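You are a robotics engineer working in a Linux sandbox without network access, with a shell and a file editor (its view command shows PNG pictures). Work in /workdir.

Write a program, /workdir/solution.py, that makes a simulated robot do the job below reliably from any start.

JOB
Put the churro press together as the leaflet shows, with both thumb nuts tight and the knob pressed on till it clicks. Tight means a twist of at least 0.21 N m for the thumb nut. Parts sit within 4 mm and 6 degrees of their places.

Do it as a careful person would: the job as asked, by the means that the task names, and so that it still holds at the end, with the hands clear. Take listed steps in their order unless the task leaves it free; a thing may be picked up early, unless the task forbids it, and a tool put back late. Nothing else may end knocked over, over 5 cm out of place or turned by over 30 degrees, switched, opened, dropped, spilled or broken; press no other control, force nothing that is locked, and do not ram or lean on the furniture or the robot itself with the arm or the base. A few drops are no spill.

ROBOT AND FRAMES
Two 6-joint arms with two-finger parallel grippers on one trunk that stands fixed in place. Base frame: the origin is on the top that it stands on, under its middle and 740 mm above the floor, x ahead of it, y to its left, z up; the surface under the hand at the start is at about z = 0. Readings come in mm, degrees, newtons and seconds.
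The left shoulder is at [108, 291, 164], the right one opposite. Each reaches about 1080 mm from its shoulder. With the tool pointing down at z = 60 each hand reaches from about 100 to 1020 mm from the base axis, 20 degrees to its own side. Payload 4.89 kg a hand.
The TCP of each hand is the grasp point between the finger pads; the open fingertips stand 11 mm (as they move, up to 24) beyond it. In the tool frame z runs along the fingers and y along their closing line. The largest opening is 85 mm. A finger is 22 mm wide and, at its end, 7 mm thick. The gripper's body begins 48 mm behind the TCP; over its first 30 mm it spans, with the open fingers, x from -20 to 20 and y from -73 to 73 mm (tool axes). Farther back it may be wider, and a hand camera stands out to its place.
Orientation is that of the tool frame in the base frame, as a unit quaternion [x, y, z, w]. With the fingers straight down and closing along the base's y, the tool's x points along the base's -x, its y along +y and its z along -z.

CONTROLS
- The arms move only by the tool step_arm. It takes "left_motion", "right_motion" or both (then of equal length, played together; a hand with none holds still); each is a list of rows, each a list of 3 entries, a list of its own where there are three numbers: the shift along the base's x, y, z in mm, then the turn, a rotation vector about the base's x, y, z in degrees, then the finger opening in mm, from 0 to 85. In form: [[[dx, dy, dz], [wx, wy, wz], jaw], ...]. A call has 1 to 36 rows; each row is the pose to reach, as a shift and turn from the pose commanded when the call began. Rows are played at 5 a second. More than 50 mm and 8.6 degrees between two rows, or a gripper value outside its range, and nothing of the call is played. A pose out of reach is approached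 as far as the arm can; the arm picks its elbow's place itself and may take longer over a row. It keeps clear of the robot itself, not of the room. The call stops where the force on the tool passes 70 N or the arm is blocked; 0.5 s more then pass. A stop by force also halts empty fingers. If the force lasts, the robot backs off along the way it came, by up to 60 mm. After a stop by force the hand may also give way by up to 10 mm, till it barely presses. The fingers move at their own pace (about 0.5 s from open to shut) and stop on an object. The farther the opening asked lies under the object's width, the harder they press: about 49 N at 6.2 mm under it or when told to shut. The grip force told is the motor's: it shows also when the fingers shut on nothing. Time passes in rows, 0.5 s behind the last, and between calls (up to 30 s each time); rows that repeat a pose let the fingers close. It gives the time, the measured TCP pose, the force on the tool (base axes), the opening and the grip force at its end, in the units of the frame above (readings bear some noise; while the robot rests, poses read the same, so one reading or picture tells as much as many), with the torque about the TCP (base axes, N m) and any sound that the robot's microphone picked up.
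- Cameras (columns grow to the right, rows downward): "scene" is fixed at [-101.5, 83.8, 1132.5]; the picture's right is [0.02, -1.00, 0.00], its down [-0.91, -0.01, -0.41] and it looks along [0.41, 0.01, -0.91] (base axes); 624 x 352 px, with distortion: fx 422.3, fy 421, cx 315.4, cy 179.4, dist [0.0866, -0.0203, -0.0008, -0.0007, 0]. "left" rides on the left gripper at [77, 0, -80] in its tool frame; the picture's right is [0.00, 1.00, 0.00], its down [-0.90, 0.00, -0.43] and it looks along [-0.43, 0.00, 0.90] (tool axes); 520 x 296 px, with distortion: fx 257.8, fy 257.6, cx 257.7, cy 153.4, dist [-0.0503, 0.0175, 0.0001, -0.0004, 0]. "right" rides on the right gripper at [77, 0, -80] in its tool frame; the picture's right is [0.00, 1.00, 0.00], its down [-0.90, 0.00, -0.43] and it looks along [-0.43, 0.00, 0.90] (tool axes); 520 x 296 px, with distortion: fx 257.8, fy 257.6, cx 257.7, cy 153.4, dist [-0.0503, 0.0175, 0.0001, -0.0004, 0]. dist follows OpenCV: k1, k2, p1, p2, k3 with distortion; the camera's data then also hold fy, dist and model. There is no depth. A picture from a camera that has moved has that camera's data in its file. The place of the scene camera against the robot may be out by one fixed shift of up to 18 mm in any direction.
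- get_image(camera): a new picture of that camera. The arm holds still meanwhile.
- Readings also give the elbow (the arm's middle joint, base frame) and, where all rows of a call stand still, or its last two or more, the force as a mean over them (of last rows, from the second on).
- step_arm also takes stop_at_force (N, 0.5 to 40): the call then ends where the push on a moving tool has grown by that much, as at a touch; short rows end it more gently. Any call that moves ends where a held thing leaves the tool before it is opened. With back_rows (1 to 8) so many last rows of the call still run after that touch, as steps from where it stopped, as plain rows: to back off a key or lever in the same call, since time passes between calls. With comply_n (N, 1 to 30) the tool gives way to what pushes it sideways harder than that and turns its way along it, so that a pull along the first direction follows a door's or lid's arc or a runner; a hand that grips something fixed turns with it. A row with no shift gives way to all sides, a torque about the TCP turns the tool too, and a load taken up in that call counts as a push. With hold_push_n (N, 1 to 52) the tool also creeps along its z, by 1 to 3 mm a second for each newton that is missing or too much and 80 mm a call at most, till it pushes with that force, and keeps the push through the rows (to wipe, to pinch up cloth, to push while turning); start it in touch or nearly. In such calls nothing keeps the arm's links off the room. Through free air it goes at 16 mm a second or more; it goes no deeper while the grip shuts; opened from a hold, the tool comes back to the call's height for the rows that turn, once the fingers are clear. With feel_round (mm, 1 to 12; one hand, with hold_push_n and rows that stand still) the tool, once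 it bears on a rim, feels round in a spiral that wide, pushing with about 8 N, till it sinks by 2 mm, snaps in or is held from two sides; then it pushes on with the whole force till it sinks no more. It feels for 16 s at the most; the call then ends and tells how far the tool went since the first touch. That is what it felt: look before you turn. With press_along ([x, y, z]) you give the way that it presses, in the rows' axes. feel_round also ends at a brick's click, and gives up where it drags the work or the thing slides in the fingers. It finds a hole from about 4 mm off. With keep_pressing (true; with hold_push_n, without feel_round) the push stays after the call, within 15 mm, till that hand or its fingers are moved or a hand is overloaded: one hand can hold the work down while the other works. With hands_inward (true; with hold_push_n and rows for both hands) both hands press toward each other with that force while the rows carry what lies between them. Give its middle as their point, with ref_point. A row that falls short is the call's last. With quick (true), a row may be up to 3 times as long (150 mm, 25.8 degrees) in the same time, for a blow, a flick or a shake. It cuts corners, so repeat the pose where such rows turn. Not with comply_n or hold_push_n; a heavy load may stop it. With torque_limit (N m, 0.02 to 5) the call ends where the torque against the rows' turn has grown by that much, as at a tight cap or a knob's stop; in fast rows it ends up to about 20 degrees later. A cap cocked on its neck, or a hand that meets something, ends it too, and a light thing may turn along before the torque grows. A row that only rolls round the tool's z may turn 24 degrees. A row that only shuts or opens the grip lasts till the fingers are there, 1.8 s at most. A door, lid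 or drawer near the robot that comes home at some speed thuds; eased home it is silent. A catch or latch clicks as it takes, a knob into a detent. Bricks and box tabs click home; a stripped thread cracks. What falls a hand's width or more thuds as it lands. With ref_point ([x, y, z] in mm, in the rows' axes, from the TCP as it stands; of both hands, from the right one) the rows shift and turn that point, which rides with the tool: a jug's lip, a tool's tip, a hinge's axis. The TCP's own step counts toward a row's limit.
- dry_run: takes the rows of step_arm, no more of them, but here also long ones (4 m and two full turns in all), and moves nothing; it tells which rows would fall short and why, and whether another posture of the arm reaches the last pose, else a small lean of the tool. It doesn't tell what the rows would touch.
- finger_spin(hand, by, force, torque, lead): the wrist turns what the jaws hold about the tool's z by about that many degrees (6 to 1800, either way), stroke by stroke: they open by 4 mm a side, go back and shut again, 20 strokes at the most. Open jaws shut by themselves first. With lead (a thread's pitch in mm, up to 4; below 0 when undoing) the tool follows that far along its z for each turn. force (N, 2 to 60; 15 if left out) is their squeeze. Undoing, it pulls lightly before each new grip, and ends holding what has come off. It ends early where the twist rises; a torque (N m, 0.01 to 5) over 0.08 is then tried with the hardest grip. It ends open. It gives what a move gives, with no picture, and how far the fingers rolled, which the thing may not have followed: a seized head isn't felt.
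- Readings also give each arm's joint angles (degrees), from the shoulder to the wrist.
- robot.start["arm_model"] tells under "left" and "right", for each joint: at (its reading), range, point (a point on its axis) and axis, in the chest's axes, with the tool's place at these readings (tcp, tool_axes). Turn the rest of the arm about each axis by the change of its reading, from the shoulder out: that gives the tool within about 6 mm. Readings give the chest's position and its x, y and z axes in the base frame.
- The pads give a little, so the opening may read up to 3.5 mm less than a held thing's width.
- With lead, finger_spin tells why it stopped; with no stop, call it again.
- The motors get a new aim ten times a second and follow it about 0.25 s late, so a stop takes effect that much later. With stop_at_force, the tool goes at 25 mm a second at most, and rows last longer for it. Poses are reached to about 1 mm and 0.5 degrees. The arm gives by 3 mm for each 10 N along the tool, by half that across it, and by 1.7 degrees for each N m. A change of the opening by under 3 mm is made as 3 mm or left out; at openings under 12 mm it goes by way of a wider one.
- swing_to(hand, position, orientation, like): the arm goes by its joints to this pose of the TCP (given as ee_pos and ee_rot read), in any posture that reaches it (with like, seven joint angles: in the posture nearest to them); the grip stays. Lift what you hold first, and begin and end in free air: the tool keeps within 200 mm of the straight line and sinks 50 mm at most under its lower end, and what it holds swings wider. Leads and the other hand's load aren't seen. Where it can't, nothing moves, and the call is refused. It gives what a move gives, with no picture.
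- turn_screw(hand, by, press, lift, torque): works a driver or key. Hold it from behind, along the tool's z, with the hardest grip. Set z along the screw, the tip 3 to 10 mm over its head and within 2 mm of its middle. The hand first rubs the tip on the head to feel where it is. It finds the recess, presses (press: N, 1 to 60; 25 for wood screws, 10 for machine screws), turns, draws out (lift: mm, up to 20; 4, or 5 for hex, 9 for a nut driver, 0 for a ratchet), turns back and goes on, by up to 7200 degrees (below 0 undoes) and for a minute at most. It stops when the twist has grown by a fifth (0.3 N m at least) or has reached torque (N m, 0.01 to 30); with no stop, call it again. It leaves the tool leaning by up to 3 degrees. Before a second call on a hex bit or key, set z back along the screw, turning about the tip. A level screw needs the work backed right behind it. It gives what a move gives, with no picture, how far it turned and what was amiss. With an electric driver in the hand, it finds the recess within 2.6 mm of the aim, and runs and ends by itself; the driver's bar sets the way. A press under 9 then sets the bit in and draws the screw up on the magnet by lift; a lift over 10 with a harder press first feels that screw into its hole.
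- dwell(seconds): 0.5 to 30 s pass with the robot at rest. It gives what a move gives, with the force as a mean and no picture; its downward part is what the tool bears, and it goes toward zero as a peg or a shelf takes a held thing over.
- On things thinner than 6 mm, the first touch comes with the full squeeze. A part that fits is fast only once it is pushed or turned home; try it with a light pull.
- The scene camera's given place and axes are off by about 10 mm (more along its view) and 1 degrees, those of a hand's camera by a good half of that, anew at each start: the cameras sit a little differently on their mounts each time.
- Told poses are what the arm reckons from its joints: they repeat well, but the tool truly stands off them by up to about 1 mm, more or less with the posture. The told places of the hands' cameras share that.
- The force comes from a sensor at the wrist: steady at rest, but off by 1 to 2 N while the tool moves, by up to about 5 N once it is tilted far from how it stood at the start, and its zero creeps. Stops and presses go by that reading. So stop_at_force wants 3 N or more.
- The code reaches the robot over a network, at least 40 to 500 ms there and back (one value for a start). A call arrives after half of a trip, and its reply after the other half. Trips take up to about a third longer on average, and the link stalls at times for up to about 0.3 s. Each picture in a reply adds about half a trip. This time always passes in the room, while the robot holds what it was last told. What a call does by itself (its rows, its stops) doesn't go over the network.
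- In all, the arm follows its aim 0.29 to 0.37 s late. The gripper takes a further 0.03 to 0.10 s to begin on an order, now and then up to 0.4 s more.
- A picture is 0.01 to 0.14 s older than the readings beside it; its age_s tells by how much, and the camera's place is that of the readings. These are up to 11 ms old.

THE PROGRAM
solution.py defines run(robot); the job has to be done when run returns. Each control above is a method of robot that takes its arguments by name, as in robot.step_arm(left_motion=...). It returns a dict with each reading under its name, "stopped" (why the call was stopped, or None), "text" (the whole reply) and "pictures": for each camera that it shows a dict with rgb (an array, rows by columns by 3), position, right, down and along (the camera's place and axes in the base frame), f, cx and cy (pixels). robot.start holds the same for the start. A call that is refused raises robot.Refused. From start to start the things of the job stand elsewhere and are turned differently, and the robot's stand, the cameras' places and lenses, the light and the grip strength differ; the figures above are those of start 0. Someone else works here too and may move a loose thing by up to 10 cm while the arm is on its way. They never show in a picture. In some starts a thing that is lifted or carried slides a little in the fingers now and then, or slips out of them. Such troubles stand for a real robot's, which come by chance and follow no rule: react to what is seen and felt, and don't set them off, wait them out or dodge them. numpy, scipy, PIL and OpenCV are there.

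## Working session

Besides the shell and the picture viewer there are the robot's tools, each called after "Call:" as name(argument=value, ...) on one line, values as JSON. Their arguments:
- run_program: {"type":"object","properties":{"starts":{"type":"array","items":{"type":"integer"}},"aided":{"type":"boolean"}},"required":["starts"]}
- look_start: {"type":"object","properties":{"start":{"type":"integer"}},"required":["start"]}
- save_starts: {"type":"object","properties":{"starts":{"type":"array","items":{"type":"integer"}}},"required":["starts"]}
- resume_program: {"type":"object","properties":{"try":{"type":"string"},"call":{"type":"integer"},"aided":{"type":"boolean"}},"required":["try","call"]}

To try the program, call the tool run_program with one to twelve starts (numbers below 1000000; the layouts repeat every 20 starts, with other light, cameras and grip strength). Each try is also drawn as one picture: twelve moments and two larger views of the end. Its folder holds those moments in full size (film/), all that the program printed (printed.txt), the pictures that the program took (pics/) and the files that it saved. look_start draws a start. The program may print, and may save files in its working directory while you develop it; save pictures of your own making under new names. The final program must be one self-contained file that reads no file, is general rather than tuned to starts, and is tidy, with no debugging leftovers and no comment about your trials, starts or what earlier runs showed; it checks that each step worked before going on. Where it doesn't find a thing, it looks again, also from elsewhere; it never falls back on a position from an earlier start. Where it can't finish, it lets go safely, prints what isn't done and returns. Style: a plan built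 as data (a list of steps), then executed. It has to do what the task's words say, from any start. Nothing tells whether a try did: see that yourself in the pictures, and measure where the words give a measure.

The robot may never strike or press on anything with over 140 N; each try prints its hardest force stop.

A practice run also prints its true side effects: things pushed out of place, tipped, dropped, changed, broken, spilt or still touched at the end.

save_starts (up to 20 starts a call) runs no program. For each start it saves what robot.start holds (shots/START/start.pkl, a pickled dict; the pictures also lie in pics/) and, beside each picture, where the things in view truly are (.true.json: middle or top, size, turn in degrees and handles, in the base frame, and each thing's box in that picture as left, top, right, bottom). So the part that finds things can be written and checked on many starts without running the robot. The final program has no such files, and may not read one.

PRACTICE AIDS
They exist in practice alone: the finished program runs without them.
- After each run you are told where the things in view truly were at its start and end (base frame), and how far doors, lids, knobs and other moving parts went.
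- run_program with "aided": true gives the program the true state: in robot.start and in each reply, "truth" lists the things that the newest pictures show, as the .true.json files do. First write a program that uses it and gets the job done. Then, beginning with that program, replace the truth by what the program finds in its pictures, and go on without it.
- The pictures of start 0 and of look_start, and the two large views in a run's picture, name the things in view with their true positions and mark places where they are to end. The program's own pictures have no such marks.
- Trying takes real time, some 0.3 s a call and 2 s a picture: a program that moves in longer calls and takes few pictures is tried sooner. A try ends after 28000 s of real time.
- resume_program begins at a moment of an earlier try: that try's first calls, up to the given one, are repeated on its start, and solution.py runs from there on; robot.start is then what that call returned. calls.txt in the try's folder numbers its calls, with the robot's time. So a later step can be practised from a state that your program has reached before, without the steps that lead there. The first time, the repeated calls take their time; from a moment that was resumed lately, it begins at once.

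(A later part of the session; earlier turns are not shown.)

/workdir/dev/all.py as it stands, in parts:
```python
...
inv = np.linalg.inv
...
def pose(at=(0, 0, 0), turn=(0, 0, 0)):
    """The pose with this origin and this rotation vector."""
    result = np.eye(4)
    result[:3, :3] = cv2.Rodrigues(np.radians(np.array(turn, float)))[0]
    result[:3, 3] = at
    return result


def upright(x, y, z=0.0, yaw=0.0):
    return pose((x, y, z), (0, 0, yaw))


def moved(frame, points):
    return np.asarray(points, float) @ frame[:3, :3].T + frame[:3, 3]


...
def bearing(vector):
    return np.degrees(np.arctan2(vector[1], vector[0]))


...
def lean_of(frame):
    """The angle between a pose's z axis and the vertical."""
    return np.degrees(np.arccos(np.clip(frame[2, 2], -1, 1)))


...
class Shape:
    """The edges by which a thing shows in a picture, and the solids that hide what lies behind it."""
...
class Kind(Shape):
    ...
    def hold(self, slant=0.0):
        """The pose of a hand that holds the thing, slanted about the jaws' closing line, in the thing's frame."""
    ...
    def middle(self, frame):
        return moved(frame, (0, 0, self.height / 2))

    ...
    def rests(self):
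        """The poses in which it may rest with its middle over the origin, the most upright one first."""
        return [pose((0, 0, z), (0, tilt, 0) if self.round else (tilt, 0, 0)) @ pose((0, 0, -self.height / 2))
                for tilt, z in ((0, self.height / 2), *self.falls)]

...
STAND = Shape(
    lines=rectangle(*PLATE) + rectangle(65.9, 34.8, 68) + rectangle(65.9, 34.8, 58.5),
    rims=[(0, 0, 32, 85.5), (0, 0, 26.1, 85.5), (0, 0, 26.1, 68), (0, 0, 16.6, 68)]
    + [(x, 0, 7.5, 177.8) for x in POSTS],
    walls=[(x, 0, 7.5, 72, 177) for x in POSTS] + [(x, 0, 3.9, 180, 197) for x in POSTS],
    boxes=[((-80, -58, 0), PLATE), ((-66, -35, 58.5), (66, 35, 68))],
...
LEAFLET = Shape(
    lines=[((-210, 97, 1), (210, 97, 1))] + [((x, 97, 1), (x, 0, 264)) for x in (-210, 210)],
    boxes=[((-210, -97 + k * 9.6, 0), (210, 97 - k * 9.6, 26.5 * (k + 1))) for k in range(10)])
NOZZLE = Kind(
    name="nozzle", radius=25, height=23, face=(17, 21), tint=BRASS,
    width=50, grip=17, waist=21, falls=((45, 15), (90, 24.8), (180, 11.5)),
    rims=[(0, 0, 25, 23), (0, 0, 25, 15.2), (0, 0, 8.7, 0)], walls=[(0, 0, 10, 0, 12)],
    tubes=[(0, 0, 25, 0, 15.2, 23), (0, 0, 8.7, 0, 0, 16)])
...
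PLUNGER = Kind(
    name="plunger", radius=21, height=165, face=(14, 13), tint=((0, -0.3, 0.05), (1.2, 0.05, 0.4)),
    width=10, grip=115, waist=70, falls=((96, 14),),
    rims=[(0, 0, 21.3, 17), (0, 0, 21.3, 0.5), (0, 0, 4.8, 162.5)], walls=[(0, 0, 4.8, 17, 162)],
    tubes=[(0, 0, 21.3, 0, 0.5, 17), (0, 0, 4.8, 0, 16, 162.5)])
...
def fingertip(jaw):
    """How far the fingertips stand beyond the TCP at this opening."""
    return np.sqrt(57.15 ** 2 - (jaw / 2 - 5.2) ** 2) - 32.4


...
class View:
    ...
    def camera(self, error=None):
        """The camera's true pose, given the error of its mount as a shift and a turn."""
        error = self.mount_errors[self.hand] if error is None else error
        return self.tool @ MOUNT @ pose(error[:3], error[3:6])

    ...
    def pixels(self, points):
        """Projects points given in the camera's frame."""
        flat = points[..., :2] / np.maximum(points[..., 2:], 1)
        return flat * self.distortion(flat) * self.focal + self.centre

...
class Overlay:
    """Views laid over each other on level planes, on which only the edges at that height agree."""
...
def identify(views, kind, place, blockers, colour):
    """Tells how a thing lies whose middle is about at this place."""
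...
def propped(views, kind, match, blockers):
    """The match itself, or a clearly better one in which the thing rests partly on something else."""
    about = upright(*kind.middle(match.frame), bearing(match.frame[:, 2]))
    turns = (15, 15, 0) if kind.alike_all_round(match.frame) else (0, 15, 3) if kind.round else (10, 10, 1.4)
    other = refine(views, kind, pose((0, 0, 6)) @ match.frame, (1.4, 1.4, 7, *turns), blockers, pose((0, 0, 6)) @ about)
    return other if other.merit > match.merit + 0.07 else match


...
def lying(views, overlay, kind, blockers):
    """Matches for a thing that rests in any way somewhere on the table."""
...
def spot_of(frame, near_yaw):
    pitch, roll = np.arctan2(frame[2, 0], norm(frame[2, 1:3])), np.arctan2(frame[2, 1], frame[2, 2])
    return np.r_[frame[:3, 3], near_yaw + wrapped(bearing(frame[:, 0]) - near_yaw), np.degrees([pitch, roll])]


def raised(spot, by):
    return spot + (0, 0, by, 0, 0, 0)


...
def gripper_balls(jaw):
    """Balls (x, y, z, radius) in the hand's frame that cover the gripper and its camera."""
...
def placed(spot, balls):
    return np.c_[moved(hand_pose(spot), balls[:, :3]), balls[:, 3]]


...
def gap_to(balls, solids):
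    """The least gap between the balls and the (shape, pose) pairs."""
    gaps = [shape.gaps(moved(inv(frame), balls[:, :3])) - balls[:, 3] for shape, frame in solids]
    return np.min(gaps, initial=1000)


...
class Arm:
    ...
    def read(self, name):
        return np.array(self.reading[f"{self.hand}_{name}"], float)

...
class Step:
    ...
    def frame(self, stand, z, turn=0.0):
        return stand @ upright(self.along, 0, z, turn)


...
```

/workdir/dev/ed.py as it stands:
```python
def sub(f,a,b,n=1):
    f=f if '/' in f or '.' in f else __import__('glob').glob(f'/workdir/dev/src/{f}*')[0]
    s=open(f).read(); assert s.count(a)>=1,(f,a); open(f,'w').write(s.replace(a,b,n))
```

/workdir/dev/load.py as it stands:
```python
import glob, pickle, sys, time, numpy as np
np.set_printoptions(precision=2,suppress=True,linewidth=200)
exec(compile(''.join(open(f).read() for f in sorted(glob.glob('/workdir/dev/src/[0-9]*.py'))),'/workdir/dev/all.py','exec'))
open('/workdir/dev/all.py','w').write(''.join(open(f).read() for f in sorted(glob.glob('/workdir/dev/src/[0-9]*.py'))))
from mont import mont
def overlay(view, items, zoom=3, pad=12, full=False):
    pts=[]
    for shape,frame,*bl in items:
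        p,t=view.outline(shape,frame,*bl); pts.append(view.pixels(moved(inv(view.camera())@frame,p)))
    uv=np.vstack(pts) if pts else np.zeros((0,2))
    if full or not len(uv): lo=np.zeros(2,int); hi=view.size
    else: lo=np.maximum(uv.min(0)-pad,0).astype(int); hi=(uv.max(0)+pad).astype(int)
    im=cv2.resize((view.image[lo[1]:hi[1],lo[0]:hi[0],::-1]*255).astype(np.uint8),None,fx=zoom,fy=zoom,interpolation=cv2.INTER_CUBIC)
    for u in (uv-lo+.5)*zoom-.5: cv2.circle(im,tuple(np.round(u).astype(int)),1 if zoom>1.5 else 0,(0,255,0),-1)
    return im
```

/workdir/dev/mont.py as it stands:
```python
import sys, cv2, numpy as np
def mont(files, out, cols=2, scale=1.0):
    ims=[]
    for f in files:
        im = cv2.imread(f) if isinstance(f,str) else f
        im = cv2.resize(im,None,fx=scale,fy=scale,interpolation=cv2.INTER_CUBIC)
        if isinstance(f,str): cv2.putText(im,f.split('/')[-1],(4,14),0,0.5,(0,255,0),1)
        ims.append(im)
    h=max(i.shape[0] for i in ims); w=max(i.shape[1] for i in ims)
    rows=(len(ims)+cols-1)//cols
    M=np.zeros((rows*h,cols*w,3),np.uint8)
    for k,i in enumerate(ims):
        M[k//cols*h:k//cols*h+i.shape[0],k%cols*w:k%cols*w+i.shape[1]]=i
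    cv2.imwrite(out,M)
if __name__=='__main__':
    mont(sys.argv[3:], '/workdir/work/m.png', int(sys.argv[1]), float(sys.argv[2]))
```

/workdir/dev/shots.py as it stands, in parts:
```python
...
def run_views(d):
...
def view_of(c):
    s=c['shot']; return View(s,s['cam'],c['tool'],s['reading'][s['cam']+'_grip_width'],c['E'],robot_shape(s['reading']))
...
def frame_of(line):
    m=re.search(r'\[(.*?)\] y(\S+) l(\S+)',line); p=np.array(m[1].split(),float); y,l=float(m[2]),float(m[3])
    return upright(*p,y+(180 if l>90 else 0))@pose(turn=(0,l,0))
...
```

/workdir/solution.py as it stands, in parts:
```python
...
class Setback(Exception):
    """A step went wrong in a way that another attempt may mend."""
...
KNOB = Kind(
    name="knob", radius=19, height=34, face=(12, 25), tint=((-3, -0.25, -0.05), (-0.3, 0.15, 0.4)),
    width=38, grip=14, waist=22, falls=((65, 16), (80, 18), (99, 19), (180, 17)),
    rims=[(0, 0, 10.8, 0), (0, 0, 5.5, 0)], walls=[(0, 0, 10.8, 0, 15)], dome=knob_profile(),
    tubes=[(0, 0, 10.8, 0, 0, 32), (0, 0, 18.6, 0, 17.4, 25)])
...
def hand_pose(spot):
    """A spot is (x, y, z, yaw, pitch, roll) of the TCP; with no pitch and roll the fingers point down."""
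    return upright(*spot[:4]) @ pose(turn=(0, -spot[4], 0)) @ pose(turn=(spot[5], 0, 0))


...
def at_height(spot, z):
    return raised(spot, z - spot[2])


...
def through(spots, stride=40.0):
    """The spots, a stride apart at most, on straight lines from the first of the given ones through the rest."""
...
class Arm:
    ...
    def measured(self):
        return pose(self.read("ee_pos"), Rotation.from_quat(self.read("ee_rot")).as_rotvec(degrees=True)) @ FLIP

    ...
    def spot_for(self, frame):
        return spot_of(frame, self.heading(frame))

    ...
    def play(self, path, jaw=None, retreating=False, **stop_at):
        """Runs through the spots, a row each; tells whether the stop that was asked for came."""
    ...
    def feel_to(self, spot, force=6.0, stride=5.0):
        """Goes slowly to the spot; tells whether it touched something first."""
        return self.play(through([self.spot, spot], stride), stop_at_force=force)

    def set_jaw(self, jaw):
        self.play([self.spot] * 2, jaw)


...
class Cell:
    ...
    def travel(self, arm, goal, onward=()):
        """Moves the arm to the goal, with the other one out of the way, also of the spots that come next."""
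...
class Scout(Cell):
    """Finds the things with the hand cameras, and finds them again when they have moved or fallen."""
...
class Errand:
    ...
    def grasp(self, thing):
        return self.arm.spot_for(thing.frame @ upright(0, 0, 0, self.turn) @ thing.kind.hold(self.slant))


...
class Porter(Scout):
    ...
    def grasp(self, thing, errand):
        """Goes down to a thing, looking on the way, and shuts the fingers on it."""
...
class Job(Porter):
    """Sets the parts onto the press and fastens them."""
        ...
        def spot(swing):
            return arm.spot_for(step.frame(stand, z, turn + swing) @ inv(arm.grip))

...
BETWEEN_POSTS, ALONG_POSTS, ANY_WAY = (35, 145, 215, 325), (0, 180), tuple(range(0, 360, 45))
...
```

```bash
cd /workdir/dev; cat > /tmp/e.py <<'EOF'
from ed import sub
sub('10', '''    round: bool = True
''', '''    leans: tuple = ()       # the same for the ways in which it may lean on something
    round: bool = True
''')
sub('10', '''    def rests(self):
        """The poses in which it may rest with its middle over the origin, the most upright one first."""
        return [pose((0, 0, z), (0, tilt, 0) if self.round else (tilt, 0, 0)) @ pose((0, 0, -self.height / 2))
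                for tilt, z in ((0, self.height / 2), *self.falls)]
''', '''    def rests(self, leaning=True):
        """The poses in which it may rest with its middle over the origin, the most upright one first."""
        return [pose((0, 0, z), (0, tilt, 0) if self.round else (tilt, 0, 0)) @ pose((0, 0, -self.height / 2))
                for tilt, z in ((0, self.height / 2), *self.falls, *self.leans * leaning)]
''')
sub('10', "falls=((96, 14),),", "falls=((96, 14),), leans=((45, 73), (70, 48)),")
sub('50', "product(kind.rests(), (0, 180))", "product(kind.rests(leaning=False), (0, 180))")
EOF
PYTHONPATH=. python /tmp/e.py
cat > t19.py <<'EOF'
from shots import *
V=run_views('029_start19')
txt=open('/workdir/runs/029_start19/log.txt').read()
blk=txt[txt.index('FIND_STANDING'):].split('\n')[1:11]
print('\n'.join(blk[:2]))
stand=frame_of(blk[0]); leaf=frame_of(blk[1]); solids=[(STAND,stand),(LEAFLET,leaf)]
views=[view_of(V[i]) for i in (118,119,120)]
t=time.time()
for m in lying(views,Overlay(views,solids,1.2),PLUNGER,solids): print(PLUNGER.middle(m.frame),round(lean_of(m.frame)),round(bearing(m.frame[:,2])),round(m.merit,2),m.count)
print(time.time()-t)
ims=[]
for pics in ((121,122,123),(130,131,132)):
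    close=[view_of(V[i]) for i in pics]
    m=identify(close,PLUNGER,np.array([420,55,48]),solids,(0.1,0.3,0.3)); print(PLUNGER.middle(m.frame),round(lean_of(m.frame)),round(bearing(m.frame[:,2])),round(m.merit,2),m.count)
    m=propped(close,PLUNGER,m,solids); print(PLUNGER.middle(m.frame),round(lean_of(m.frame)),round(bearing(m.frame[:,2])),round(m.merit,2),m.count)
    ims+=[overlay(v,[(PLUNGER,m.frame)],zoom=1,full=True) for v in close]
mont(ims,M,3)
EOF
OMP_NUM_THREADS=1 python t19.py
```

```text
    - [260.4   0.7   0.7] y89.9 l0.0
    - [550.4 -39.1   0. ] y90.2 l0.0
[165.24 169.47  82.5 ] 0 0 0.13 258
[ 174.06 -306.11   48.  ] 70 88 0.16 62
[ 231.88 -220.37   73.  ] 45 -132 0.03 79
[413.39  -0.98  48.  ] 70 -108 0.31 93
[400.31 -23.34  14.  ] 96 -103 0.31 191
[198.69   3.85  48.  ] 70 -94 0.13 228
[418.53  61.9   48.  ] 70 0 0.63 154
[204.58  48.13  14.  ] 96 -79 0.2 230
[135.75   0.4   73.  ] 45 178 0.03 192
[217.8  160.56  48.  ] 70 -67 0.08 247
[ 187.86 -244.33   82.5 ] 0 0 0.02 71
[359.88  38.3   14.  ] 96 170 0.12 145
[418.56  61.92  48.  ] 70 0 0.63 154
[205.09 -21.21  14.  ] 96 89 0.24 175
[198.57  21.38  48.  ] 70 -94 0.18 237
189.2461895942688
[418.8   62.59  48.  ] 70 2 0.59 285
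[418.8   62.59  48.  ] 70 2 0.59 285
[418.57  59.34  48.  ] 70 -2 0.55 282
[418.57  59.34  48.  ] 70 -2 0.55 282
```

```bash
cd /workdir/dev; cat exlib.py | head -60; grep -n "" ../runs/028_start5/log.txt | sed -n '95,150p' | cut -c1-200
```

```text
import sys; sys.path.insert(0, '/workdir/dev')
from load import *
class Spy:
    def __init__(s, r): s.r=r; s.start=r.start; s.Refused=r.Refused; s.shots=[]; s.last=r.start; s.tag=''; s.truth=r.start.get('truth')
    def __getattr__(s, name):
        def call(**kw):
            out=getattr(s.r,name)(**kw)
            if name=='get_image':
                c=kw['camera']; s.truth=out.get('truth')
                s.shots.append(dict(out['pictures'][c],cam=c,tag=s.tag,truth=s.truth,reading={k:v for k,v in s.last.items() if k!='pictures'}))
            elif name!='dry_run':
                s.last=out; h=kw.get('hand') or ('left' if 'left_motion' in kw else 'right')
                ex={k:v for k,v in out.items() if k not in ('stopped','text','t','truth','pictures') and not k.startswith(('left_','right_','chest','left joints','right joints','stopped in'))}
                print(f"  {out['t']} {name} {h[0]}",{k:v for k,v in kw.items() if 'motion' not in k} or '',out[h+'_ee_pos'],'F',out[h+'_contact_force'],'T',out[h+'_wrist_torque'],'w',out[h+'_grip_width'],out[h+'_grip_force'],(out['stopped'] or '')[:100],ex or '')
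            return out
        return call
E={h:np.zeros(6) for h in ('left','right')}
def true(robot,name,near=None):
    T=[t for t in robot.truth if t['name']==name]
    if near is not None: T.sort(key=lambda t:norm(np.array(t['centre'][:2])-near[:2]))
    return T[0]
def calib(arm,stand):
    V=[]
    for dy,pitch in ((-100,0),(-20,-20),(30,10),(110,-10),(0,0)):
        s=level(0,0,0,arm.heading(stand[:3,3])+dy,pitch); cam=hand_pose(s)@FLIP@MOUNTS[arm.hand]
        s[:3]=stand[:3,3]+(0,0,90)-cam[:3,3]-cam[:3,2]*265
        arm.go(s); V.append(arm.look(E))
    calibrate_roughly(V[:3]); st,q=calibrate(V,stand); print('CAL',E[arm.hand],st[:3,3],bearing(st[:,0]),q); return st
def pick(robot,arm,name,shape,top,width,tipz,yaw,near=None):
    robot.tag=name
    c=true(robot,name,near)['centre']; s=level(c[0],c[1],330,arm.yaw_within_reach(c,yaw))
    arm.go(shifted(arm.spot,330-arm.spot[2]),s); arm.set_jaw(min(85,width+24))
    z=tipz+fingertip(width)
    for h in (top+70,top+32):
        for k in range(3):
            arm.go(level(c[0],c[1],h,s[3])); v=arm.look(E); t=true(robot,name,c)
            far=norm(np.subtract(t['centre'][:2],c[:2]))>5; c=t['centre']
            if not far: break
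            print('MOVED',c)
        T=[Target(v,shape,lambda u:upright(u[0],u[1],0,u[2]))]
        u=fit_edges(T,[c[0],c[1],t['yaw']],np.array([5,5,5])); print('FIT',name,u,c,t['yaw'],clarity(T,u)); c=u
    if shape is YOKE: s[3]+=wrapped(u[2]-s[3],180)
    arm.go(level(c[0],c[1],h,s[3])); arm.feel_down(z); arm.set_jaw(max(0,width-8)); arm.look(E)
    arm.go(shifted(arm.spot,30),stride=10); arm.go(shifted(arm.spot,250),stride=30)
    return z
def inhand(v,shape,z,bl=()):
    base=v.tool@FLIP; pl=lambda u:base@pose(u[:3],u[3:])@pose((0,0,-z))
    T=[Target(v,shape,pl,bl)]
    u=best_guess(T,grid(spread(6,1.5),[0],spread(12,1.5),[0],spread(9,3),[0]),1.2)
    u=fit_edges(T,u,np.array([5,.5,10,.7,5,.7]),expected=np.zeros(6)); print('HELD',u,clarity(T,u))
    return pose(u[:3],u[3:])@pose((0,0,-z))
def bring(robot,arm,shape,z,stand,x,hover,yaw,bl=()):
    g=moved(stand,(x,0,0)); yaw=arm.yaw_within_reach(g,yaw)
    arm.go(level(g[0],g[1],max(arm.spot[2],270+z),arm.spot[3]) if False else shifted(arm.spot,max(0,270+z-arm.spot[2])),level(g[0],g[1],270+z,yaw),stride=30)
    arm.feel_down(hover+z); v=arm.look(E); H=inhand(v,shape,z)
    T=[Target(v,STAND,lambda u:stand@upright(*u),[(shape,v.tool@FLIP@H),*bl])]
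    u=fit_edges(T,np.zeros(4),np.array([1,1,.3,.5]),(2,1.5)); print('STAND',u,clarity(T,u))
    st=stand@upright(*u/2)
    g=moved(st,(x,0,hover)); s=spot_of(upright(*g,yaw)@inv(H),yaw); print('AIM',s, s-arm.spot)
    arm.go(s); return s[2]-hover
95:  #63 pic 21 left
96:   rec nozzle [350.4 527.1   0. ] y0.0 l0.0 merit 0.76 n149
97:SIGHT nozzle err [-0.6 -0.9 -0.5] tilt 0 yaw -1.0 
98:  #64 168.6 l n1  [351.1, 527.9, 49.2] F [0.8, 0.6, -0.4] T [-0.08, 0.13, 0.02] w 74.5 0.0  
99:  #65 170.1 l n3 {'stop_at_force': 6.0} [350.5, 527.2, 38.1] F [1.0, 0.4, -0.1] T [-0.05, 0.15, 0.01] w 74.5 0.0  
100:  #66 pic 22 left
101:   rec nozzle [350.7 527.1   0. ] y0.0 l0.0 merit 0.79 n159
102:SIGHT nozzle err [-0.3 -0.9 -0.5] tilt 0 yaw -1.0 
103:  #67 171.6 l n1  [350.5, 527.2, 38.2] F [0.9, 0.5, -0.2] T [-0.06, 0.14, 0.01] w 74.5 0.0  
104:LOSE nozzle [350.7 527.1  11.5]
105:  #68 173.9 l n2  [350.5, 527.1, 38.3] F [0.7, 0.7, -0.1] T [-0.09, 0.13, 0.02] w 49.0 43.5  
106:  #69 176.6 l n9 {'stop_at_force': 15} [350.5, 527.0, 82.8] F [0.9, 0.6, -2.3] T [-0.08, 0.15, 0.01] w 49.0 44.8  
107:  #70 pic 23 left
108:CHECK_GRIP [  0.3  -0.  -38.7] y0.0 l0.0 nominal -38.2 lean 0 err [-0.1 -0.7 -0.4] tilt 0 yaw 0.0 
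109:INSERT nozzle into the cup, cone down -145
110:  #71 184.6 l n29  [358.9, 100.4, 258.0] F [1.0, 0.9, -1.0] T [-0.12, 0.14, 0.01] w 41.5 0.0 stopped in row 29 (left hand): the held thing left the tool; the comma 
111:Setback: the nozzle slipped out of the fingers
112:LOSE nozzle [359.  100.2 230.8]
113:  #72 186.8 l n6  [328.2, 117.8, 240.8] F [1.1, 0.6, -0.2] T [-0.05, 0.16, -0.01] w 41.5 0.0  
114:  #73 189.7 l n10 {'stop_at_force': 6.0} [327.9, 117.4, 190.7] F [0.5, 0.6, 0.0] T [-0.05, 0.12, 0.01] w 41.1 0.1  
115:  #74 pic 24 left
116:  #75 192.9 l n9  [327.3, 85.0, 240.5] F [0.6, 0.7, -0.5] T [-0.06, 0.07, 0.0] w 41.1 0.0  
117:  #76 195.8 l n10 {'stop_at_force': 6.0} [327.6, 84.9, 190.2] F [0.7, 0.5, -0.4] T [-0.02, 0.1, 0.01] w 41.1 0.0  
118:  #77 pic 25 left
119:  #78 203.5 l n30  [395.4, 97.9, 240.9] F [0.5, 0.5, -0.4] T [-0.1, 0.1, 0.02] w 41.5 0.0  
120:  #79 206.4 l n10 {'stop_at_force': 6.0} [395.5, 97.9, 190.8] F [0.8, 0.7, -0.3] T [-0.1, 0.13, 0.03] w 41.1 0.1  
121:  #80 pic 26 left
122:   rec nozzle [361.9  98.1  56.4] y89.9 l0.0 merit 0.49 n109
123:   rec nozzle [357.7  99.8  58.9] y89.9 l0.0 merit 0.38 n138
124:   rec nozzle [358.4 101.2  61.4] y89.9 l0.0 merit 0.42 n167
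125:   rec nozzle [357.9 101.2  63.9] y89.9 l0.0 merit 0.50 n211
126:   rec nozzle [360.7  98.7  66.4] y89.9 l0.0 merit 0.53 n241
127:   rec nozzle [360.5  99.1  68.9] y89.9 l0.0 merit 0.54 n260
128:   rec nozzle [358.2 100.2  70.1] y89.9 l0.0 merit 0.54 n262
129:INSPECT nozzle [358.2 100.2  70.1] y89.9 l0.0 fixed False err [-7.8  5.2  1.6] tilt 38 yaw -93.0 
130:  #81 209.1 l n2  [395.5, 97.8, 190.9] F [1.0, 0.8, -0.1] T [-0.11, 0.16, 0.03] w 62.6 0.1  
131:  #82 217.1 l n34  [357.9, 100.7, 240.3] F [1.2, 0.8, -0.7] T [-0.09, 0.19, 0.0] w 62.6 0.1  
132:  #83 218.4 l n2 {'stop_at_force': 6.0} [357.9, 100.9, 235.2] F [0.9, 0.3, -0.2] T [-0.03, 0.13, 0.03] w 62.6 0.0  
133:  #84 pic 27 left
134:   rec nozzle [359.4  99.1  70.1] y89.9 l0.0 merit 0.82 n84
135:SIGHT nozzle err [-6.6  4.1  1.6] tilt 38 yaw -93.0 
136:  #85 219.9 l n1  [359.8, 99.3, 235.5] F [1.4, 1.0, -0.6] T [-0.12, 0.22, 0.02] w 62.6 0.0  
137:  #86 225.4 l n23 {'stop_at_force': 6.0} [359.5, 99.3, 122.1] F [0.8, 1.2, -0.1] T [-0.16, 0.11, 0.0] w 62.6 0.1  
138:  #87 pic 28 left
139:   rec nozzle [357.9  98.4  70.1] y89.9 l0.0 merit 0.50 n114
140:SIGHT nozzle err [-8.1  3.4  1.6] tilt 38 yaw -93.0 
141:  #88 226.9 l n1  [357.5, 98.3, 122.5] F [1.2, 0.6, -0.3] T [-0.08, 0.16, 0.01] w 62.6 0.1  
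142:  #89 228.5 l n3 {'stop_at_force': 6.0} [357.8, 98.1, 108.1] F [0.9, 0.3, -0.4] T [-0.05, 0.13, 0.01] w 62.6 0.1  
143:  #90 pic 29 left
144:   rec nozzle [356.1  97.5  70.1] y89.9 l0.0 merit 0.46 n117
145:SIGHT nozzle err [-9.9  2.5  1.6] tilt 38 yaw -93.0 
146:  #91 230.0 l n1  [356.2, 97.8, 108.2] F [1.0, 0.5, -0.3] T [-0.04, 0.17, 0.02] w 62.6 0.0  
147:LOSE nozzle [356.1  97.5  81.6]
148:  #92 231.5 l n2  [356.8, 97.6, 109.9] F [1.4, 0.4, 4.3] T [-0.03, 0.25, -0.02] w 41.5 1.1  
149:Setback: the fingers missed the nozzle
150:  #93 233.6 l n2  [357.0, 97.5, 109.9] F [0.8, 0.9, -0.5] T [-0.1, 0.11, -0.01] w 53.7 0.0  
```

```bash
cd /workdir/dev; cat > /tmp/v.py <<'EOF'
from shots import *
V=run_views('028_start5'); ims=[]
for i in (24,25,26,27,28,29):
    v=view_of(V[i]); c=v.pixels(moved(inv(v.camera()),np.array([[360,100,80.]])))[0].astype(int)
    h=45 if i<28 else 90
    im=V[i]['shot']['rgb'][max(0,c[1]-h):c[1]+h,max(0,c[0]-h):c[0]+h,::-1]
    ims.append(cv2.resize(im,(330,330),interpolation=cv2.INTER_CUBIC))
print([t for t in V[26]['truth'] if 'nozzle' in t['name'] or 'stand' in t['name']])
mont(ims,M,3)
EOF
PYTHONPATH=. python /tmp/v.py; grep -n "def resumed" -A14 exlib.py
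```

```text
62:def resumed(robot):
63-    st=pickle.load(open('/workdir/shots/0/start.pkl','rb'))
64-    for k,v in st.items():
65-        if k not in robot.start and k!='pictures': robot.start[k]=v
66-    robot=Spy(robot)
67-    e,SL,SR=pickle.load(open('/workdir/dev/state0.pkl','rb')); E.update(e)
68-    return robot,Arm(robot,'left'),Arm(robot,'right'),SL,SRTraceback (most recent call last):
  File "/tmp/v.py", line 1, in <module>
    from shots import *
  File "/workdir/dev/shots.py", line 1, in <module>
    from data import *
  File "/workdir/dev/data.py", line 1, in <module>
    from load import *
  File "/workdir/dev/load.py", line 3, in <module>
    exec(compile(''.join(open(f).read() for f in sorted(glob.glob('/workdir/dev/src/[0-9]*.py'))),'/workdir/dev/all.py','exec'))
    ~~~~^^^^^^^^^^^^^^^^^^^^^^^^^^^^^^^^^^^^^^^^^^^^^^^^^^^^^^^^^^^^^^^^^^^^^^^^^^^^^^^^^^^^^^^^^^^^^^^^^^^^^^^^^^^^^^^^^^^^^^^^
  File "/workdir/dev/all.py", line 12, in <module>
    import cv2
ModuleNotFoundError: No module named 'cv2'
```

View /workdir/work/m.png

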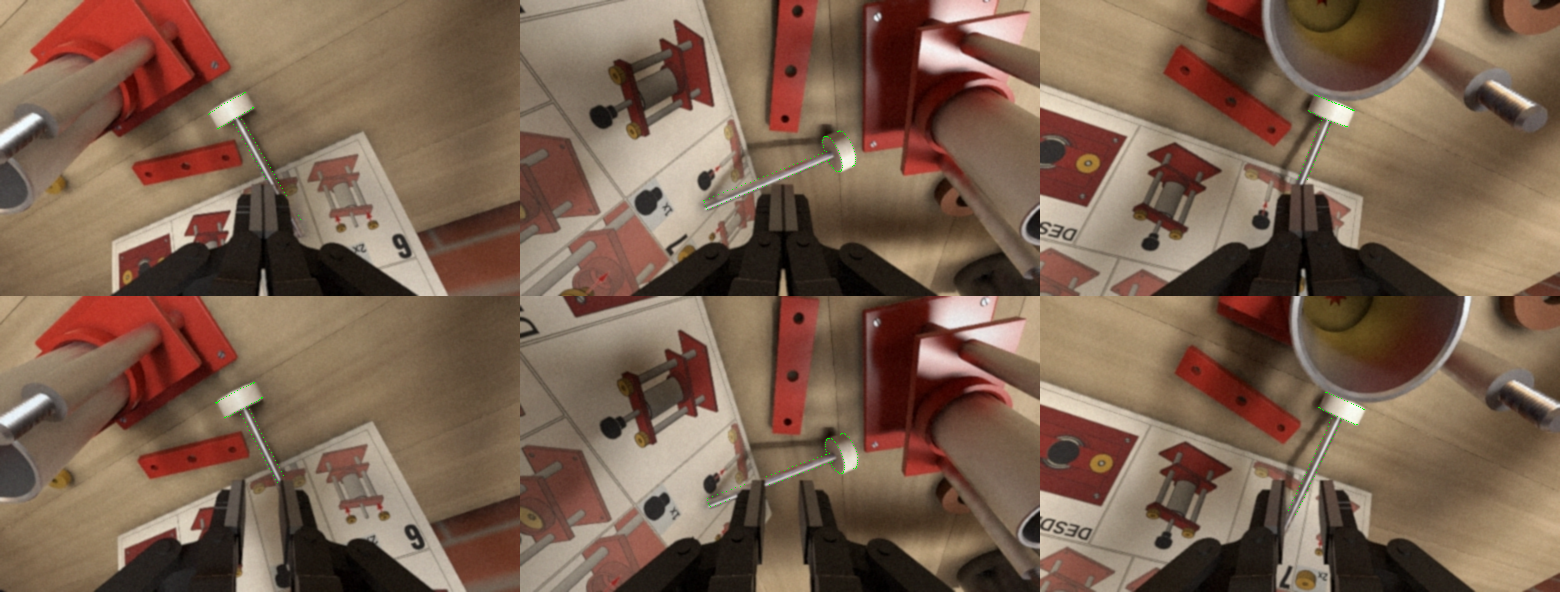

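```bash
cd /workdir/dev; cp /tmp/v.py v.py; python v.py
```

```text
[{'name': 'star nozzle', 'centre': [366.0, 95.0, 80.0], 'size': [50.0, 50.0, 23.0], 'yaw': -93.0, 'tilt': 38, 'foot_top_z': [49.0, 111.0]}]
```

View /workdir/work/m.png

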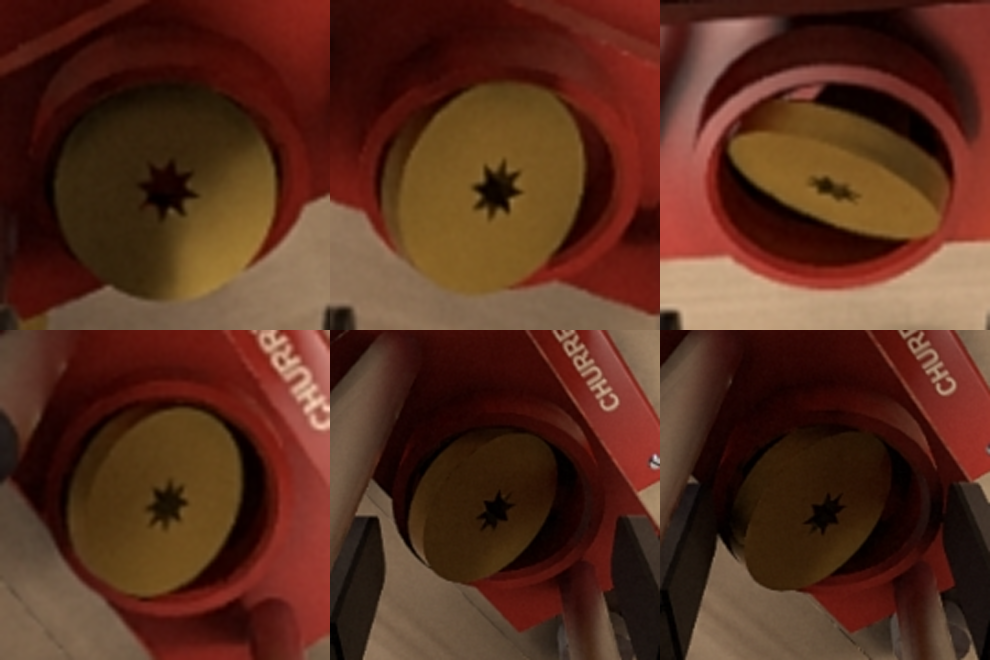

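```bash
cd /workdir/runs; for f in 02[6-9]_*/log.txt; do awk -v f=$f '/rec nozzle/{a[n++]=$0} /pic /{n=0} /^INSPECT nozzle/{s=""; for(i=0;i<n;i++){split(a[i],b,"merit "); split(b[2],c," "); s=s" "c[1]}; match($0,/fixed [A-Za-z]+/); t=substr($0,RSTART,RLENGTH); match($0,/tilt [0-9]+/); print substr(f,1,11), s, t, substr($0,RSTART,RLENGTH)}' $f | head -2; done; cat ../dev/build.py
```

```text
027_start0/  0.89 0.88 0.79 0.73 0.55 0.54 0.54 fixed True tilt 0
027_start1/  0.67 0.72 0.29 0.58 0.71 0.33 0.30 fixed True tilt 0
027_start4/  0.52 0.49 0.25 0.44 0.30 0.30 0.29 fixed True tilt 0
027_start5/  0.98 0.69 0.47 0.74 0.64 0.57 0.55 fixed True tilt 0
027_start6/  0.87 0.85 0.85 0.47 0.73 0.19 0.19 fixed True tilt 0
027_start7/  0.98 0.72 0.40 0.93 0.52 0.49 0.47 fixed True tilt 0
028_start10  0.60 0.63 0.42 0.49 0.44 0.40 0.37 fixed True tilt 0
028_start11  0.63 0.65 0.30 0.38 0.50 0.29 0.27 fixed True tilt 0
028_start2/  0.91 0.93 0.81 0.73 0.81 0.62 0.61 fixed True tilt 0
028_start3/  0.84 0.86 0.83 0.68 0.80 0.54 0.52 fixed True tilt 0
028_start4/  0.77 0.77 0.65 0.68 0.78 0.54 0.55 fixed False tilt 0
028_start4/  0.92 0.79 0.75 0.76 0.64 0.56 0.51 fixed True tilt 0
028_start5/  0.49 0.38 0.42 0.50 0.53 0.54 0.54 fixed False tilt 38
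028_start5/  0.26 0.29 0.45 0.57 0.60 0.59 0.59 fixed False tilt 45
028_start8/  0.75 0.75 0.51 0.57 0.67 0.39 0.39 fixed True tilt 0
028_start9/  0.80 0.80 0.58 0.62 0.71 0.47 0.48 fixed True tilt 0
029_start12  0.84 0.84 0.80 0.71 0.61 0.54 0.55 fixed True tilt 0
029_start13  0.82 0.82 0.63 0.72 0.81 0.45 0.43 fixed True tilt 0
029_start14  0.79 0.81 0.44 0.52 0.63 0.37 0.38 fixed True tilt 0
029_start15  0.88 0.89 0.86 0.74 0.68 0.72 0.73 fixed True tilt 0
029_start16  0.80 0.63 0.76 0.66 0.55 0.50 0.50 fixed True tilt 0
029_start17  0.77 0.76 0.56 0.59 0.70 0.49 0.54 fixed True tilt 0
029_start19  0.78 0.76 0.59 0.69 0.82 0.48 0.49 fixed False tilt 0
029_start19  0.88 0.74 0.72 0.67 0.57 0.47 0.44 fixed True tilt 0
import sys,glob
s=''.join(open(f).read() for f in sorted(glob.glob('/workdir/dev/src/[0-9]*.py')))
if sys.argv[1] in('dev','torture'): s+=open('/workdir/dev/spy.txt').read()
if sys.argv[1]=='torture':
    a=sys.argv[2:]+['nozzle barrel plunger yoke nut knob','1','60','8'][len(sys.argv)-2:]
    s+=open('/workdir/dev/torture.txt').read().replace('__ONLY__',repr(a[0].split())).replace('__TIMES__',a[1]).replace('__R__',a[2])
    assert 'range(24)' in s; s=s.replace('range(24)',f'range({a[3]})')
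compile(s,'solution.py','exec'); open('/workdir/solution.py','w').write(s); print(s.count('\n'),'lines')
```

```bash
cd /workdir/dev; cat > v.py <<'EOF'
from load import *
S=Shape(tubes=STAND.tubes[1:])
for turn in range(0,95,5):
    row=[]
    for z,a in ((79,(0,0)),(87,(15,0)),(87,(-15,0)),(87,(0,15)),(87,(0,-15))):
        f=upright(0,0,z+fingertip(0),turn)@upright(*a); s=spot_of(f,turn)
        row.append(min(gap_to(placed(raised(s,r),gripper_balls(0)),[(S,np.eye(4))]) for r in range(0,120,5)))
    s=spot_of(upright(0,0,69.7,turn)@NOZZLE.hold(),turn)
    print(turn,np.round(row),round(min(gap_to(placed(raised(s,r),gripper_balls(62)),[(S,np.eye(4))]) for r in range(0,120,5))))
EOF
python v.py
```

```text
0 [-11. -11.   5.  -2.  -2.] -11
5 [-10. -11.   5.   2.  -5.] -10
10 [-8. -8.  6.  5. -8.] -8
15 [ -5.  -5.   7.   8. -10.] -5
20 [ -2.  -0.   7.   9. -11.] -2
25 [  2.   4.   6.  10. -10.] 2
30 [ 5.  6.  6. 11. -8.] 5
35 [ 9.  5.  5. 14. -5.] 9
40 [12.  1.  1. 13. -1.] 13
45 [12. -3. -3. 11.  2.] 12
50 [ 9. -6. -6.  8.  6.] 9
55 [ 6. -9. -9.  5.  5.] 6
60 [  3. -10. -10.   2.   2.] 2
65 [-0. -9. -9. -2. -2.] -2
70 [-4. -8. -8. -6. -6.] -7
75 [ -8.  -8.  -8. -11. -11.] -11
80 [-11.  -9.  -9. -15. -15.] -15
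85 [-12.  -9.  -9. -17. -17.] -16
90 [-10.  -7.  -7. -12. -12.] -12
```

```bash
cd /workdir/runs; for f in 02[3-9]_*/log.txt; do awk -v f=$f '/rec nozzle/{a[n++]=$0} /pic /{n=0} /nozzle is not to be seen/{s=""; for(i=0;i<n;i++){split(a[i],b,"merit "); split(b[2],c," "); s=s" "c[1]};  print substr(f,1,11), s}' $f | head -2; done; cd ../dev;  cat > ed1.py <<'EOF'
from ed import sub
sub('60', '''    def screw_down(''', '''    def poise(self, arm, step, stand, turn, above):
        """Lets go, and shuts the fingertips so far above where the part's top should end; returns that spot."""
        top = arm.spot_for(step.frame(stand, step.seat + step.kind.height + fingertip(0) + above, turn))
        arm.set_jaw(step.kind.width + 12)
        arm.play(through([arm.spot, at_height(arm.spot, top[2]), top], 10))
        arm.set_jaw(0)
        return top

    def tap_in(self, arm, step, stand, turn):
        """Feels whether the nozzle lies flat in the cup, and taps it here and there till it does."""
        top = self.poise(arm, step, stand, turn, 30)
        for aside in ((0, 0), (10, 0), (-10, 0), (0, 6), (0, -6), (0, 0)):
            over = arm.spot_for(hand_pose(top) @ upright(*aside))
            arm.play([over])
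            touched = arm.feel_to(raised(over, -38), stride=1.5)
            proud = arm.measured()[2, 3] - (top[2] - 30)
            arm.play(through([arm.spot, over], 10))
            if touched and proud < 3:
                return
        raise Setback("the nozzle does not lie flat in the cup")

    def screw_down(''')
sub('60', '''        top = arm.spot_for(step.frame(stand, step.catches[-1] + KNOB.height + fingertip(0) + 10, turn))
        arm.set_jaw(KNOB.width + 12)
        arm.play(through([arm.spot, at_height(arm.spot, top[2]), top], 10))
        arm.set_jaw(0)
        zero =''', '''        top = self.poise(arm, step, stand, turn, 12)
        zero =''')
sub('60', '''        self.grasp(thing, errand)
        if not bears:
''', '''        if bears and not step.swing:
            arm.set_jaw(errand.jaw)
            self.travel(arm, arm.spot_for(step.frame(stand, step.hover + 10, turn) @ step.kind.hold()))
        else:
            self.grasp(thing, errand)
        if not bears:
''')
sub('60', "56, BETWEEN_POSTS),", "56, BETWEEN_POSTS, Job.tap_in, shows=0.38),")
EOF
python ed1.py
cat > resume.txt <<'EOF'


# ================================================================ practice harness: goes on from a resumed moment
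_run2 = run
_survey = Scout.survey


def _r_survey(job):
    search, job.search = job.search, lambda thing: None
    _survey(job); job.search = search
    __SETUP__


Scout.survey = _r_survey


def run(robot):
    st = pickle.load(open('/workdir/shots/__N__/start.pkl', 'rb'))
    for k, v in st.items():
        if k not in robot.start and k != 'pictures': robot.start[k] = v
    __PLAN__
    _run2(robot)
EOF
cat >> build.py <<'EOF'
if sys.argv[1]=='resume':
    s+=open('/workdir/dev/spy.txt').read()+open('/workdir/dev/resume.txt').read().replace('__N__',sys.argv[2]).replace('__SETUP__',sys.argv[3]).replace('__PLAN__',sys.argv[4])
    compile(s,'solution.py','exec'); open('/workdir/solution.py','w').write(s)
EOF
ls ../shots | tr '\n' ' '; python build.py resume 5 "job.parts[0].last_seen = np.array([360., 100, 200])" "del PLAN[2:]"
```

```text
027_start5/  0.27 0.15 -0.04 0.00 0.23 -0.19 -0.06
0 1 10 11 12 13 14 15 16 17 18 19 2 3 4 5 6 7 8 9 1798 lines
```

Call:
resume_program(try="028_start5", call=72, aided=true)

```text
start 5: the program ran to its end; ended at 638 s after 180 calls; force stops 0; side effects: none; picture: runs/030_start5/film.png
truly, at the start (base frame, mm): star nozzle middle [351.0, 528.0, 12.0], turned -1.0 degrees; press barrel middle [167.0, 170.0, 50.0], turned 152.0 degrees; plunger middle [166.0, 322.0, 83.0], turned -5.0 degrees; yoke bar middle [162.0, -97.0, 6.0], turned -70.0 degrees; thumb nut middle [202.0, -210.0, 8.0], turned 32.0 degrees; thumb nut middle [438.0, -10.0, 8.0], turned -60.0 degrees; plunger knob middle [196.0, 82.0, 17.0], turned 13.0 degrees; leaflet middle [643.0, 100.0, 133.0], turned -95.0 degrees
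truly, at the end (base frame, mm): press barrel middle [360.0, 99.0, 129.0], turned 127.0 degrees; plunger middle [400.0, 260.0, 83.0], turned -27.0 degrees; yoke bar middle [162.0, -97.0, 6.0], turned -70.0 degrees; thumb nut middle [202.0, -210.0, 8.0], turned 32.0 degrees; thumb nut middle [438.0, -10.0, 8.0], turned -60.0 degrees; plunger knob middle [196.0, 82.0, 17.0], turned 13.0 degrees; wooden ring middle [280.0, 270.0, 10.0], turned -90.0 degrees
 done 2
```

```bash
cd /workdir/runs; grep -n "" 030_start5/log.txt | awk '/rec nozzle/{f=1} f' | grep -v " pic \|   rec " | cut -c1-170 | sed -n 1,50p
```

```text
187:INSPECT nozzle [360.3 102.3  66.7] y89.9 l0.0 fixed False err [-5.7  7.3 -1.8] tilt 38 yaw -93.0 
188:  #123 500.5 r n16  [110.8, -201.5, 499.8] F [-0.7, -0.8, -1.1] T [0.15, -0.08, 0.0] w 85.3 0.1  
189:  #124 504.1 l n14  [383.4, 129.3, 250.7] F [0.5, 1.1, -0.8] T [-0.16, 0.08, -0.02] w 85.3 0.1  
191:  #126 508.3 l n14  [371.9, 85.0, 253.7] F [0.5, 1.6, -1.5] T [-0.19, 0.12, 0.05] w 85.3 0.1  
193:  #128 512.0 l n12  [295.6, 99.6, 242.7] F [1.1, 1.1, -0.5] T [-0.13, 0.16, -0.03] w 85.3 0.1  
195:  #130 516.1 l n14  [358.4, 92.2, 255.2] F [1.0, 1.3, -0.5] T [-0.19, 0.18, -0.02] w 85.3 0.0  
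197:  #132 520.8 l n17  [327.7, 118.2, 250.8] F [0.6, 1.2, -0.6] T [-0.16, 0.11, 0.0] w 85.3 0.0  
199:CALIBRATE left 5 [-1.5 -3.6 -5.  -0.7 -0.2  0.2] [359.6 100.1   1. ] y90.0 l0.0 merit 0.71 n1584 
200:  #134 528.8 l n22  [395.7, 97.2, 241.5] F [0.7, 1.0, -0.6] T [-0.16, 0.12, 0.01] w 85.3 0.0  
201:  #135 531.6 l n10 {'stop_at_force': 6.0} [395.6, 97.6, 191.6] F [0.8, 1.4, -0.5] T [-0.19, 0.13, 0.03] w 85.3 0.2  
203:  #137 536.0 l n12  [527.9, 52.7, 500.0] F [0.6, 1.4, -0.8] T [-0.19, 0.11, -0.02] w 85.3 0.2  
204:  #138 541.8 r n24  [343.5, 132.7, 216.5] F [-1.1, -0.8, -0.2] T [0.13, -0.14, 0.04] w 85.3 0.1  
205:  #139 543.6 r n5 {'stop_at_force': 6.0} [343.3, 132.5, 191.7] F [-1.2, -1.3, 0.3] T [0.23, -0.14, 0.05] w 85.3 0.0  
207:  #141 549.8 r n23  [367.3, 64.7, 241.2] F [-0.1, -0.3, -1.1] T [0.11, 0.0, 0.01] w 85.3 0.1  
208:  #142 552.7 r n10 {'stop_at_force': 6.0} [367.4, 64.6, 192.1] F [-1.0, -0.7, -0.6] T [0.13, -0.15, -0.03] w 85.3 0.0  
217:INSPECT nozzle [362.9  97.5  66.7] y89.9 l0.0 fixed False err [-3.1  2.5 -1.8] tilt 38 yaw -93.0 
218:  #144 555.2 l n2  [527.9, 52.7, 499.9] F [0.8, 1.2, -0.8] T [-0.17, 0.14, -0.02] w 62.6 0.2  
219:  #145 560.0 r n16  [111.1, -200.9, 499.5] F [-0.1, -0.4, -0.1] T [0.1, 0.01, -0.01] w 85.3 0.1  
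220:  #146 564.3 l n17  [360.1, 100.1, 204.0] F [1.5, 1.0, -0.5] T [-0.12, 0.22, 0.01] w 62.6 0.1  
221:  #147 568.3 l n15 {'stop_at_force': 6.0} [360.2, 100.3, 129.3] F [0.7, 1.2, -0.7] T [-0.17, 0.11, -0.01] w 62.6 0.0  
222:  #148 569.5 l n2  [360.1, 100.4, 129.3] F [1.0, 1.2, -0.7] T [-0.17, 0.15, 0.0] w 62.6 0.2  
223:  #149 570.9 l n2  [359.8, 100.6, 134.2] F [1.2, 1.1, -0.6] T [-0.13, 0.19, -0.02] w 62.6 0.1  
224:  #150 572.5 l n2  [359.9, 100.5, 134.2] F [1.2, 1.2, -0.6] T [-0.15, 0.18, -0.02] w 0.0 25.9  
225:  #151 573.6 l n1  [359.9, 100.5, 134.2] F [1.1, 1.4, -0.6] T [-0.18, 0.17, -0.02] w 0.0 26.6  
226:  #152 579.3 l n26 {'stop_at_force': 6.0} [359.5, 100.6, 102.5] F [1.1, 1.3, -0.3] T [-0.19, 0.15, 0.02] w 0.0 25.5 stopped in row 25 (left hand): the force on the to
227:  #153 581.0 l n4  [359.7, 100.2, 134.3] F [0.8, 1.2, -1.4] T [-0.16, 0.12, -0.01] w 0.0 25.6  
228:  #154 582.7 l n2  [359.7, 100.2, 134.2] F [0.7, 1.2, -1.2] T [-0.16, 0.11, -0.01] w 62.6 0.2  
237:INSPECT nozzle [359.1 100.4  57. ] y90.0 l0.0 fixed True err [-0.9  1.4  0.5] tilt 0 yaw -85.0 
238:Done: nozzle into the cup, cone down
239:  #156 588.3 l n20 {'stop_at_force': 12} [359.3, 100.3, 235.0] F [1.0, 1.1, -0.9] T [-0.14, 0.14, -0.05] w 62.6 0.1  
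240:PLAN barrel left turn 330 slant 0 goal [359.4 100.2  79.7] y-55.1 l0.0 park 0 
241:  #157 590.5 l n2  [359.3, 100.3, 234.7] F [1.0, 1.1, -1.0] T [-0.14, 0.15, -0.04] w 74.5 0.0  
242:  #158 592.8 l n7  [167.1, 171.0, 234.8] F [0.7, 1.2, -0.7] T [-0.16, 0.1, 0.0] w 74.5 0.1  
245:SIGHT barrel err [ 2.6 -2.4  0. ] tilt 0 yaw 152.0 
246:  #160 594.3 l n1  [169.5, 167.7, 234.8] F [0.6, 1.2, -0.7] T [-0.15, 0.09, 0.0] w 74.5 0.2  
247:  #161 599.8 l n23 {'stop_at_force': 6.0} [169.6, 167.7, 123.3] F [0.8, 1.1, -0.4] T [-0.13, 0.13, 0.0] w 74.5 0.1  
250:SIGHT barrel err [0.3 0.2 0. ] tilt 0 yaw 152.0 
251:  #163 601.3 l n1  [167.4, 169.5, 123.5] F [1.4, 1.1, -0.6] T [-0.14, 0.23, -0.01] w 74.5 0.0  
252:  #164 603.8 l n8 {'stop_at_force': 6.0} [167.3, 169.7, 87.5] F [1.0, 1.1, -0.4] T [-0.15, 0.18, 0.02] w 74.5 0.0  
255:SIGHT barrel err [ 0.3 -0.3  0. ] tilt 0 yaw 152.0 
256:  #166 605.4 l n1  [167.3, 169.7, 87.5] F [1.0, 1.2, -0.4] T [-0.17, 0.17, 0.03] w 74.5 0.0  
257:LOSE barrel [167.3 169.7  50. ]
258:  #167 606.8 l n2  [167.2, 169.7, 87.7] F [0.4, 0.9, 0.2] T [-0.11, 0.17, 0.01] w 50.7 38.5  
259:  #168 609.5 l n9 {'stop_at_force': 15} [167.1, 169.6, 132.5] F [0.8, 0.9, -2.2] T [-0.12, 0.11, -0.01] w 50.7 39.1  
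261:CHECK_GRIP [ -0.9   0.4 -86.6] y0.0 l0.4 nominal -87.2 lean 0 err [-0.6 -0.1  0.9] tilt 0 yaw 152.0 
262:INSERT barrel onto the nozzle -145
263:  #170 615.4 l n19  [360.6, 100.2, 282.2] F [0.3, 0.8, -1.9] T [-0.12, 0.08, -0.02] w 50.7 38.8  
264:  #171 620.5 l n21 {'stop_at_force': 6.0} [360.7, 100.1, 182.2] F [1.1, 0.9, -2.3] T [-0.13, 0.17, 0.0] w 50.7 38.7  
266:CHECK_GRIP [ -0.8   0.4 -86.1] y0.0 l0.3 nominal -87.2 lean 0 err [-0.9  0.5  1.1] tilt 0 yaw 127.0 
267:   fit stand [359.7 100.1   0.8] y90.1 l0.0 merit 0.68 n309
```

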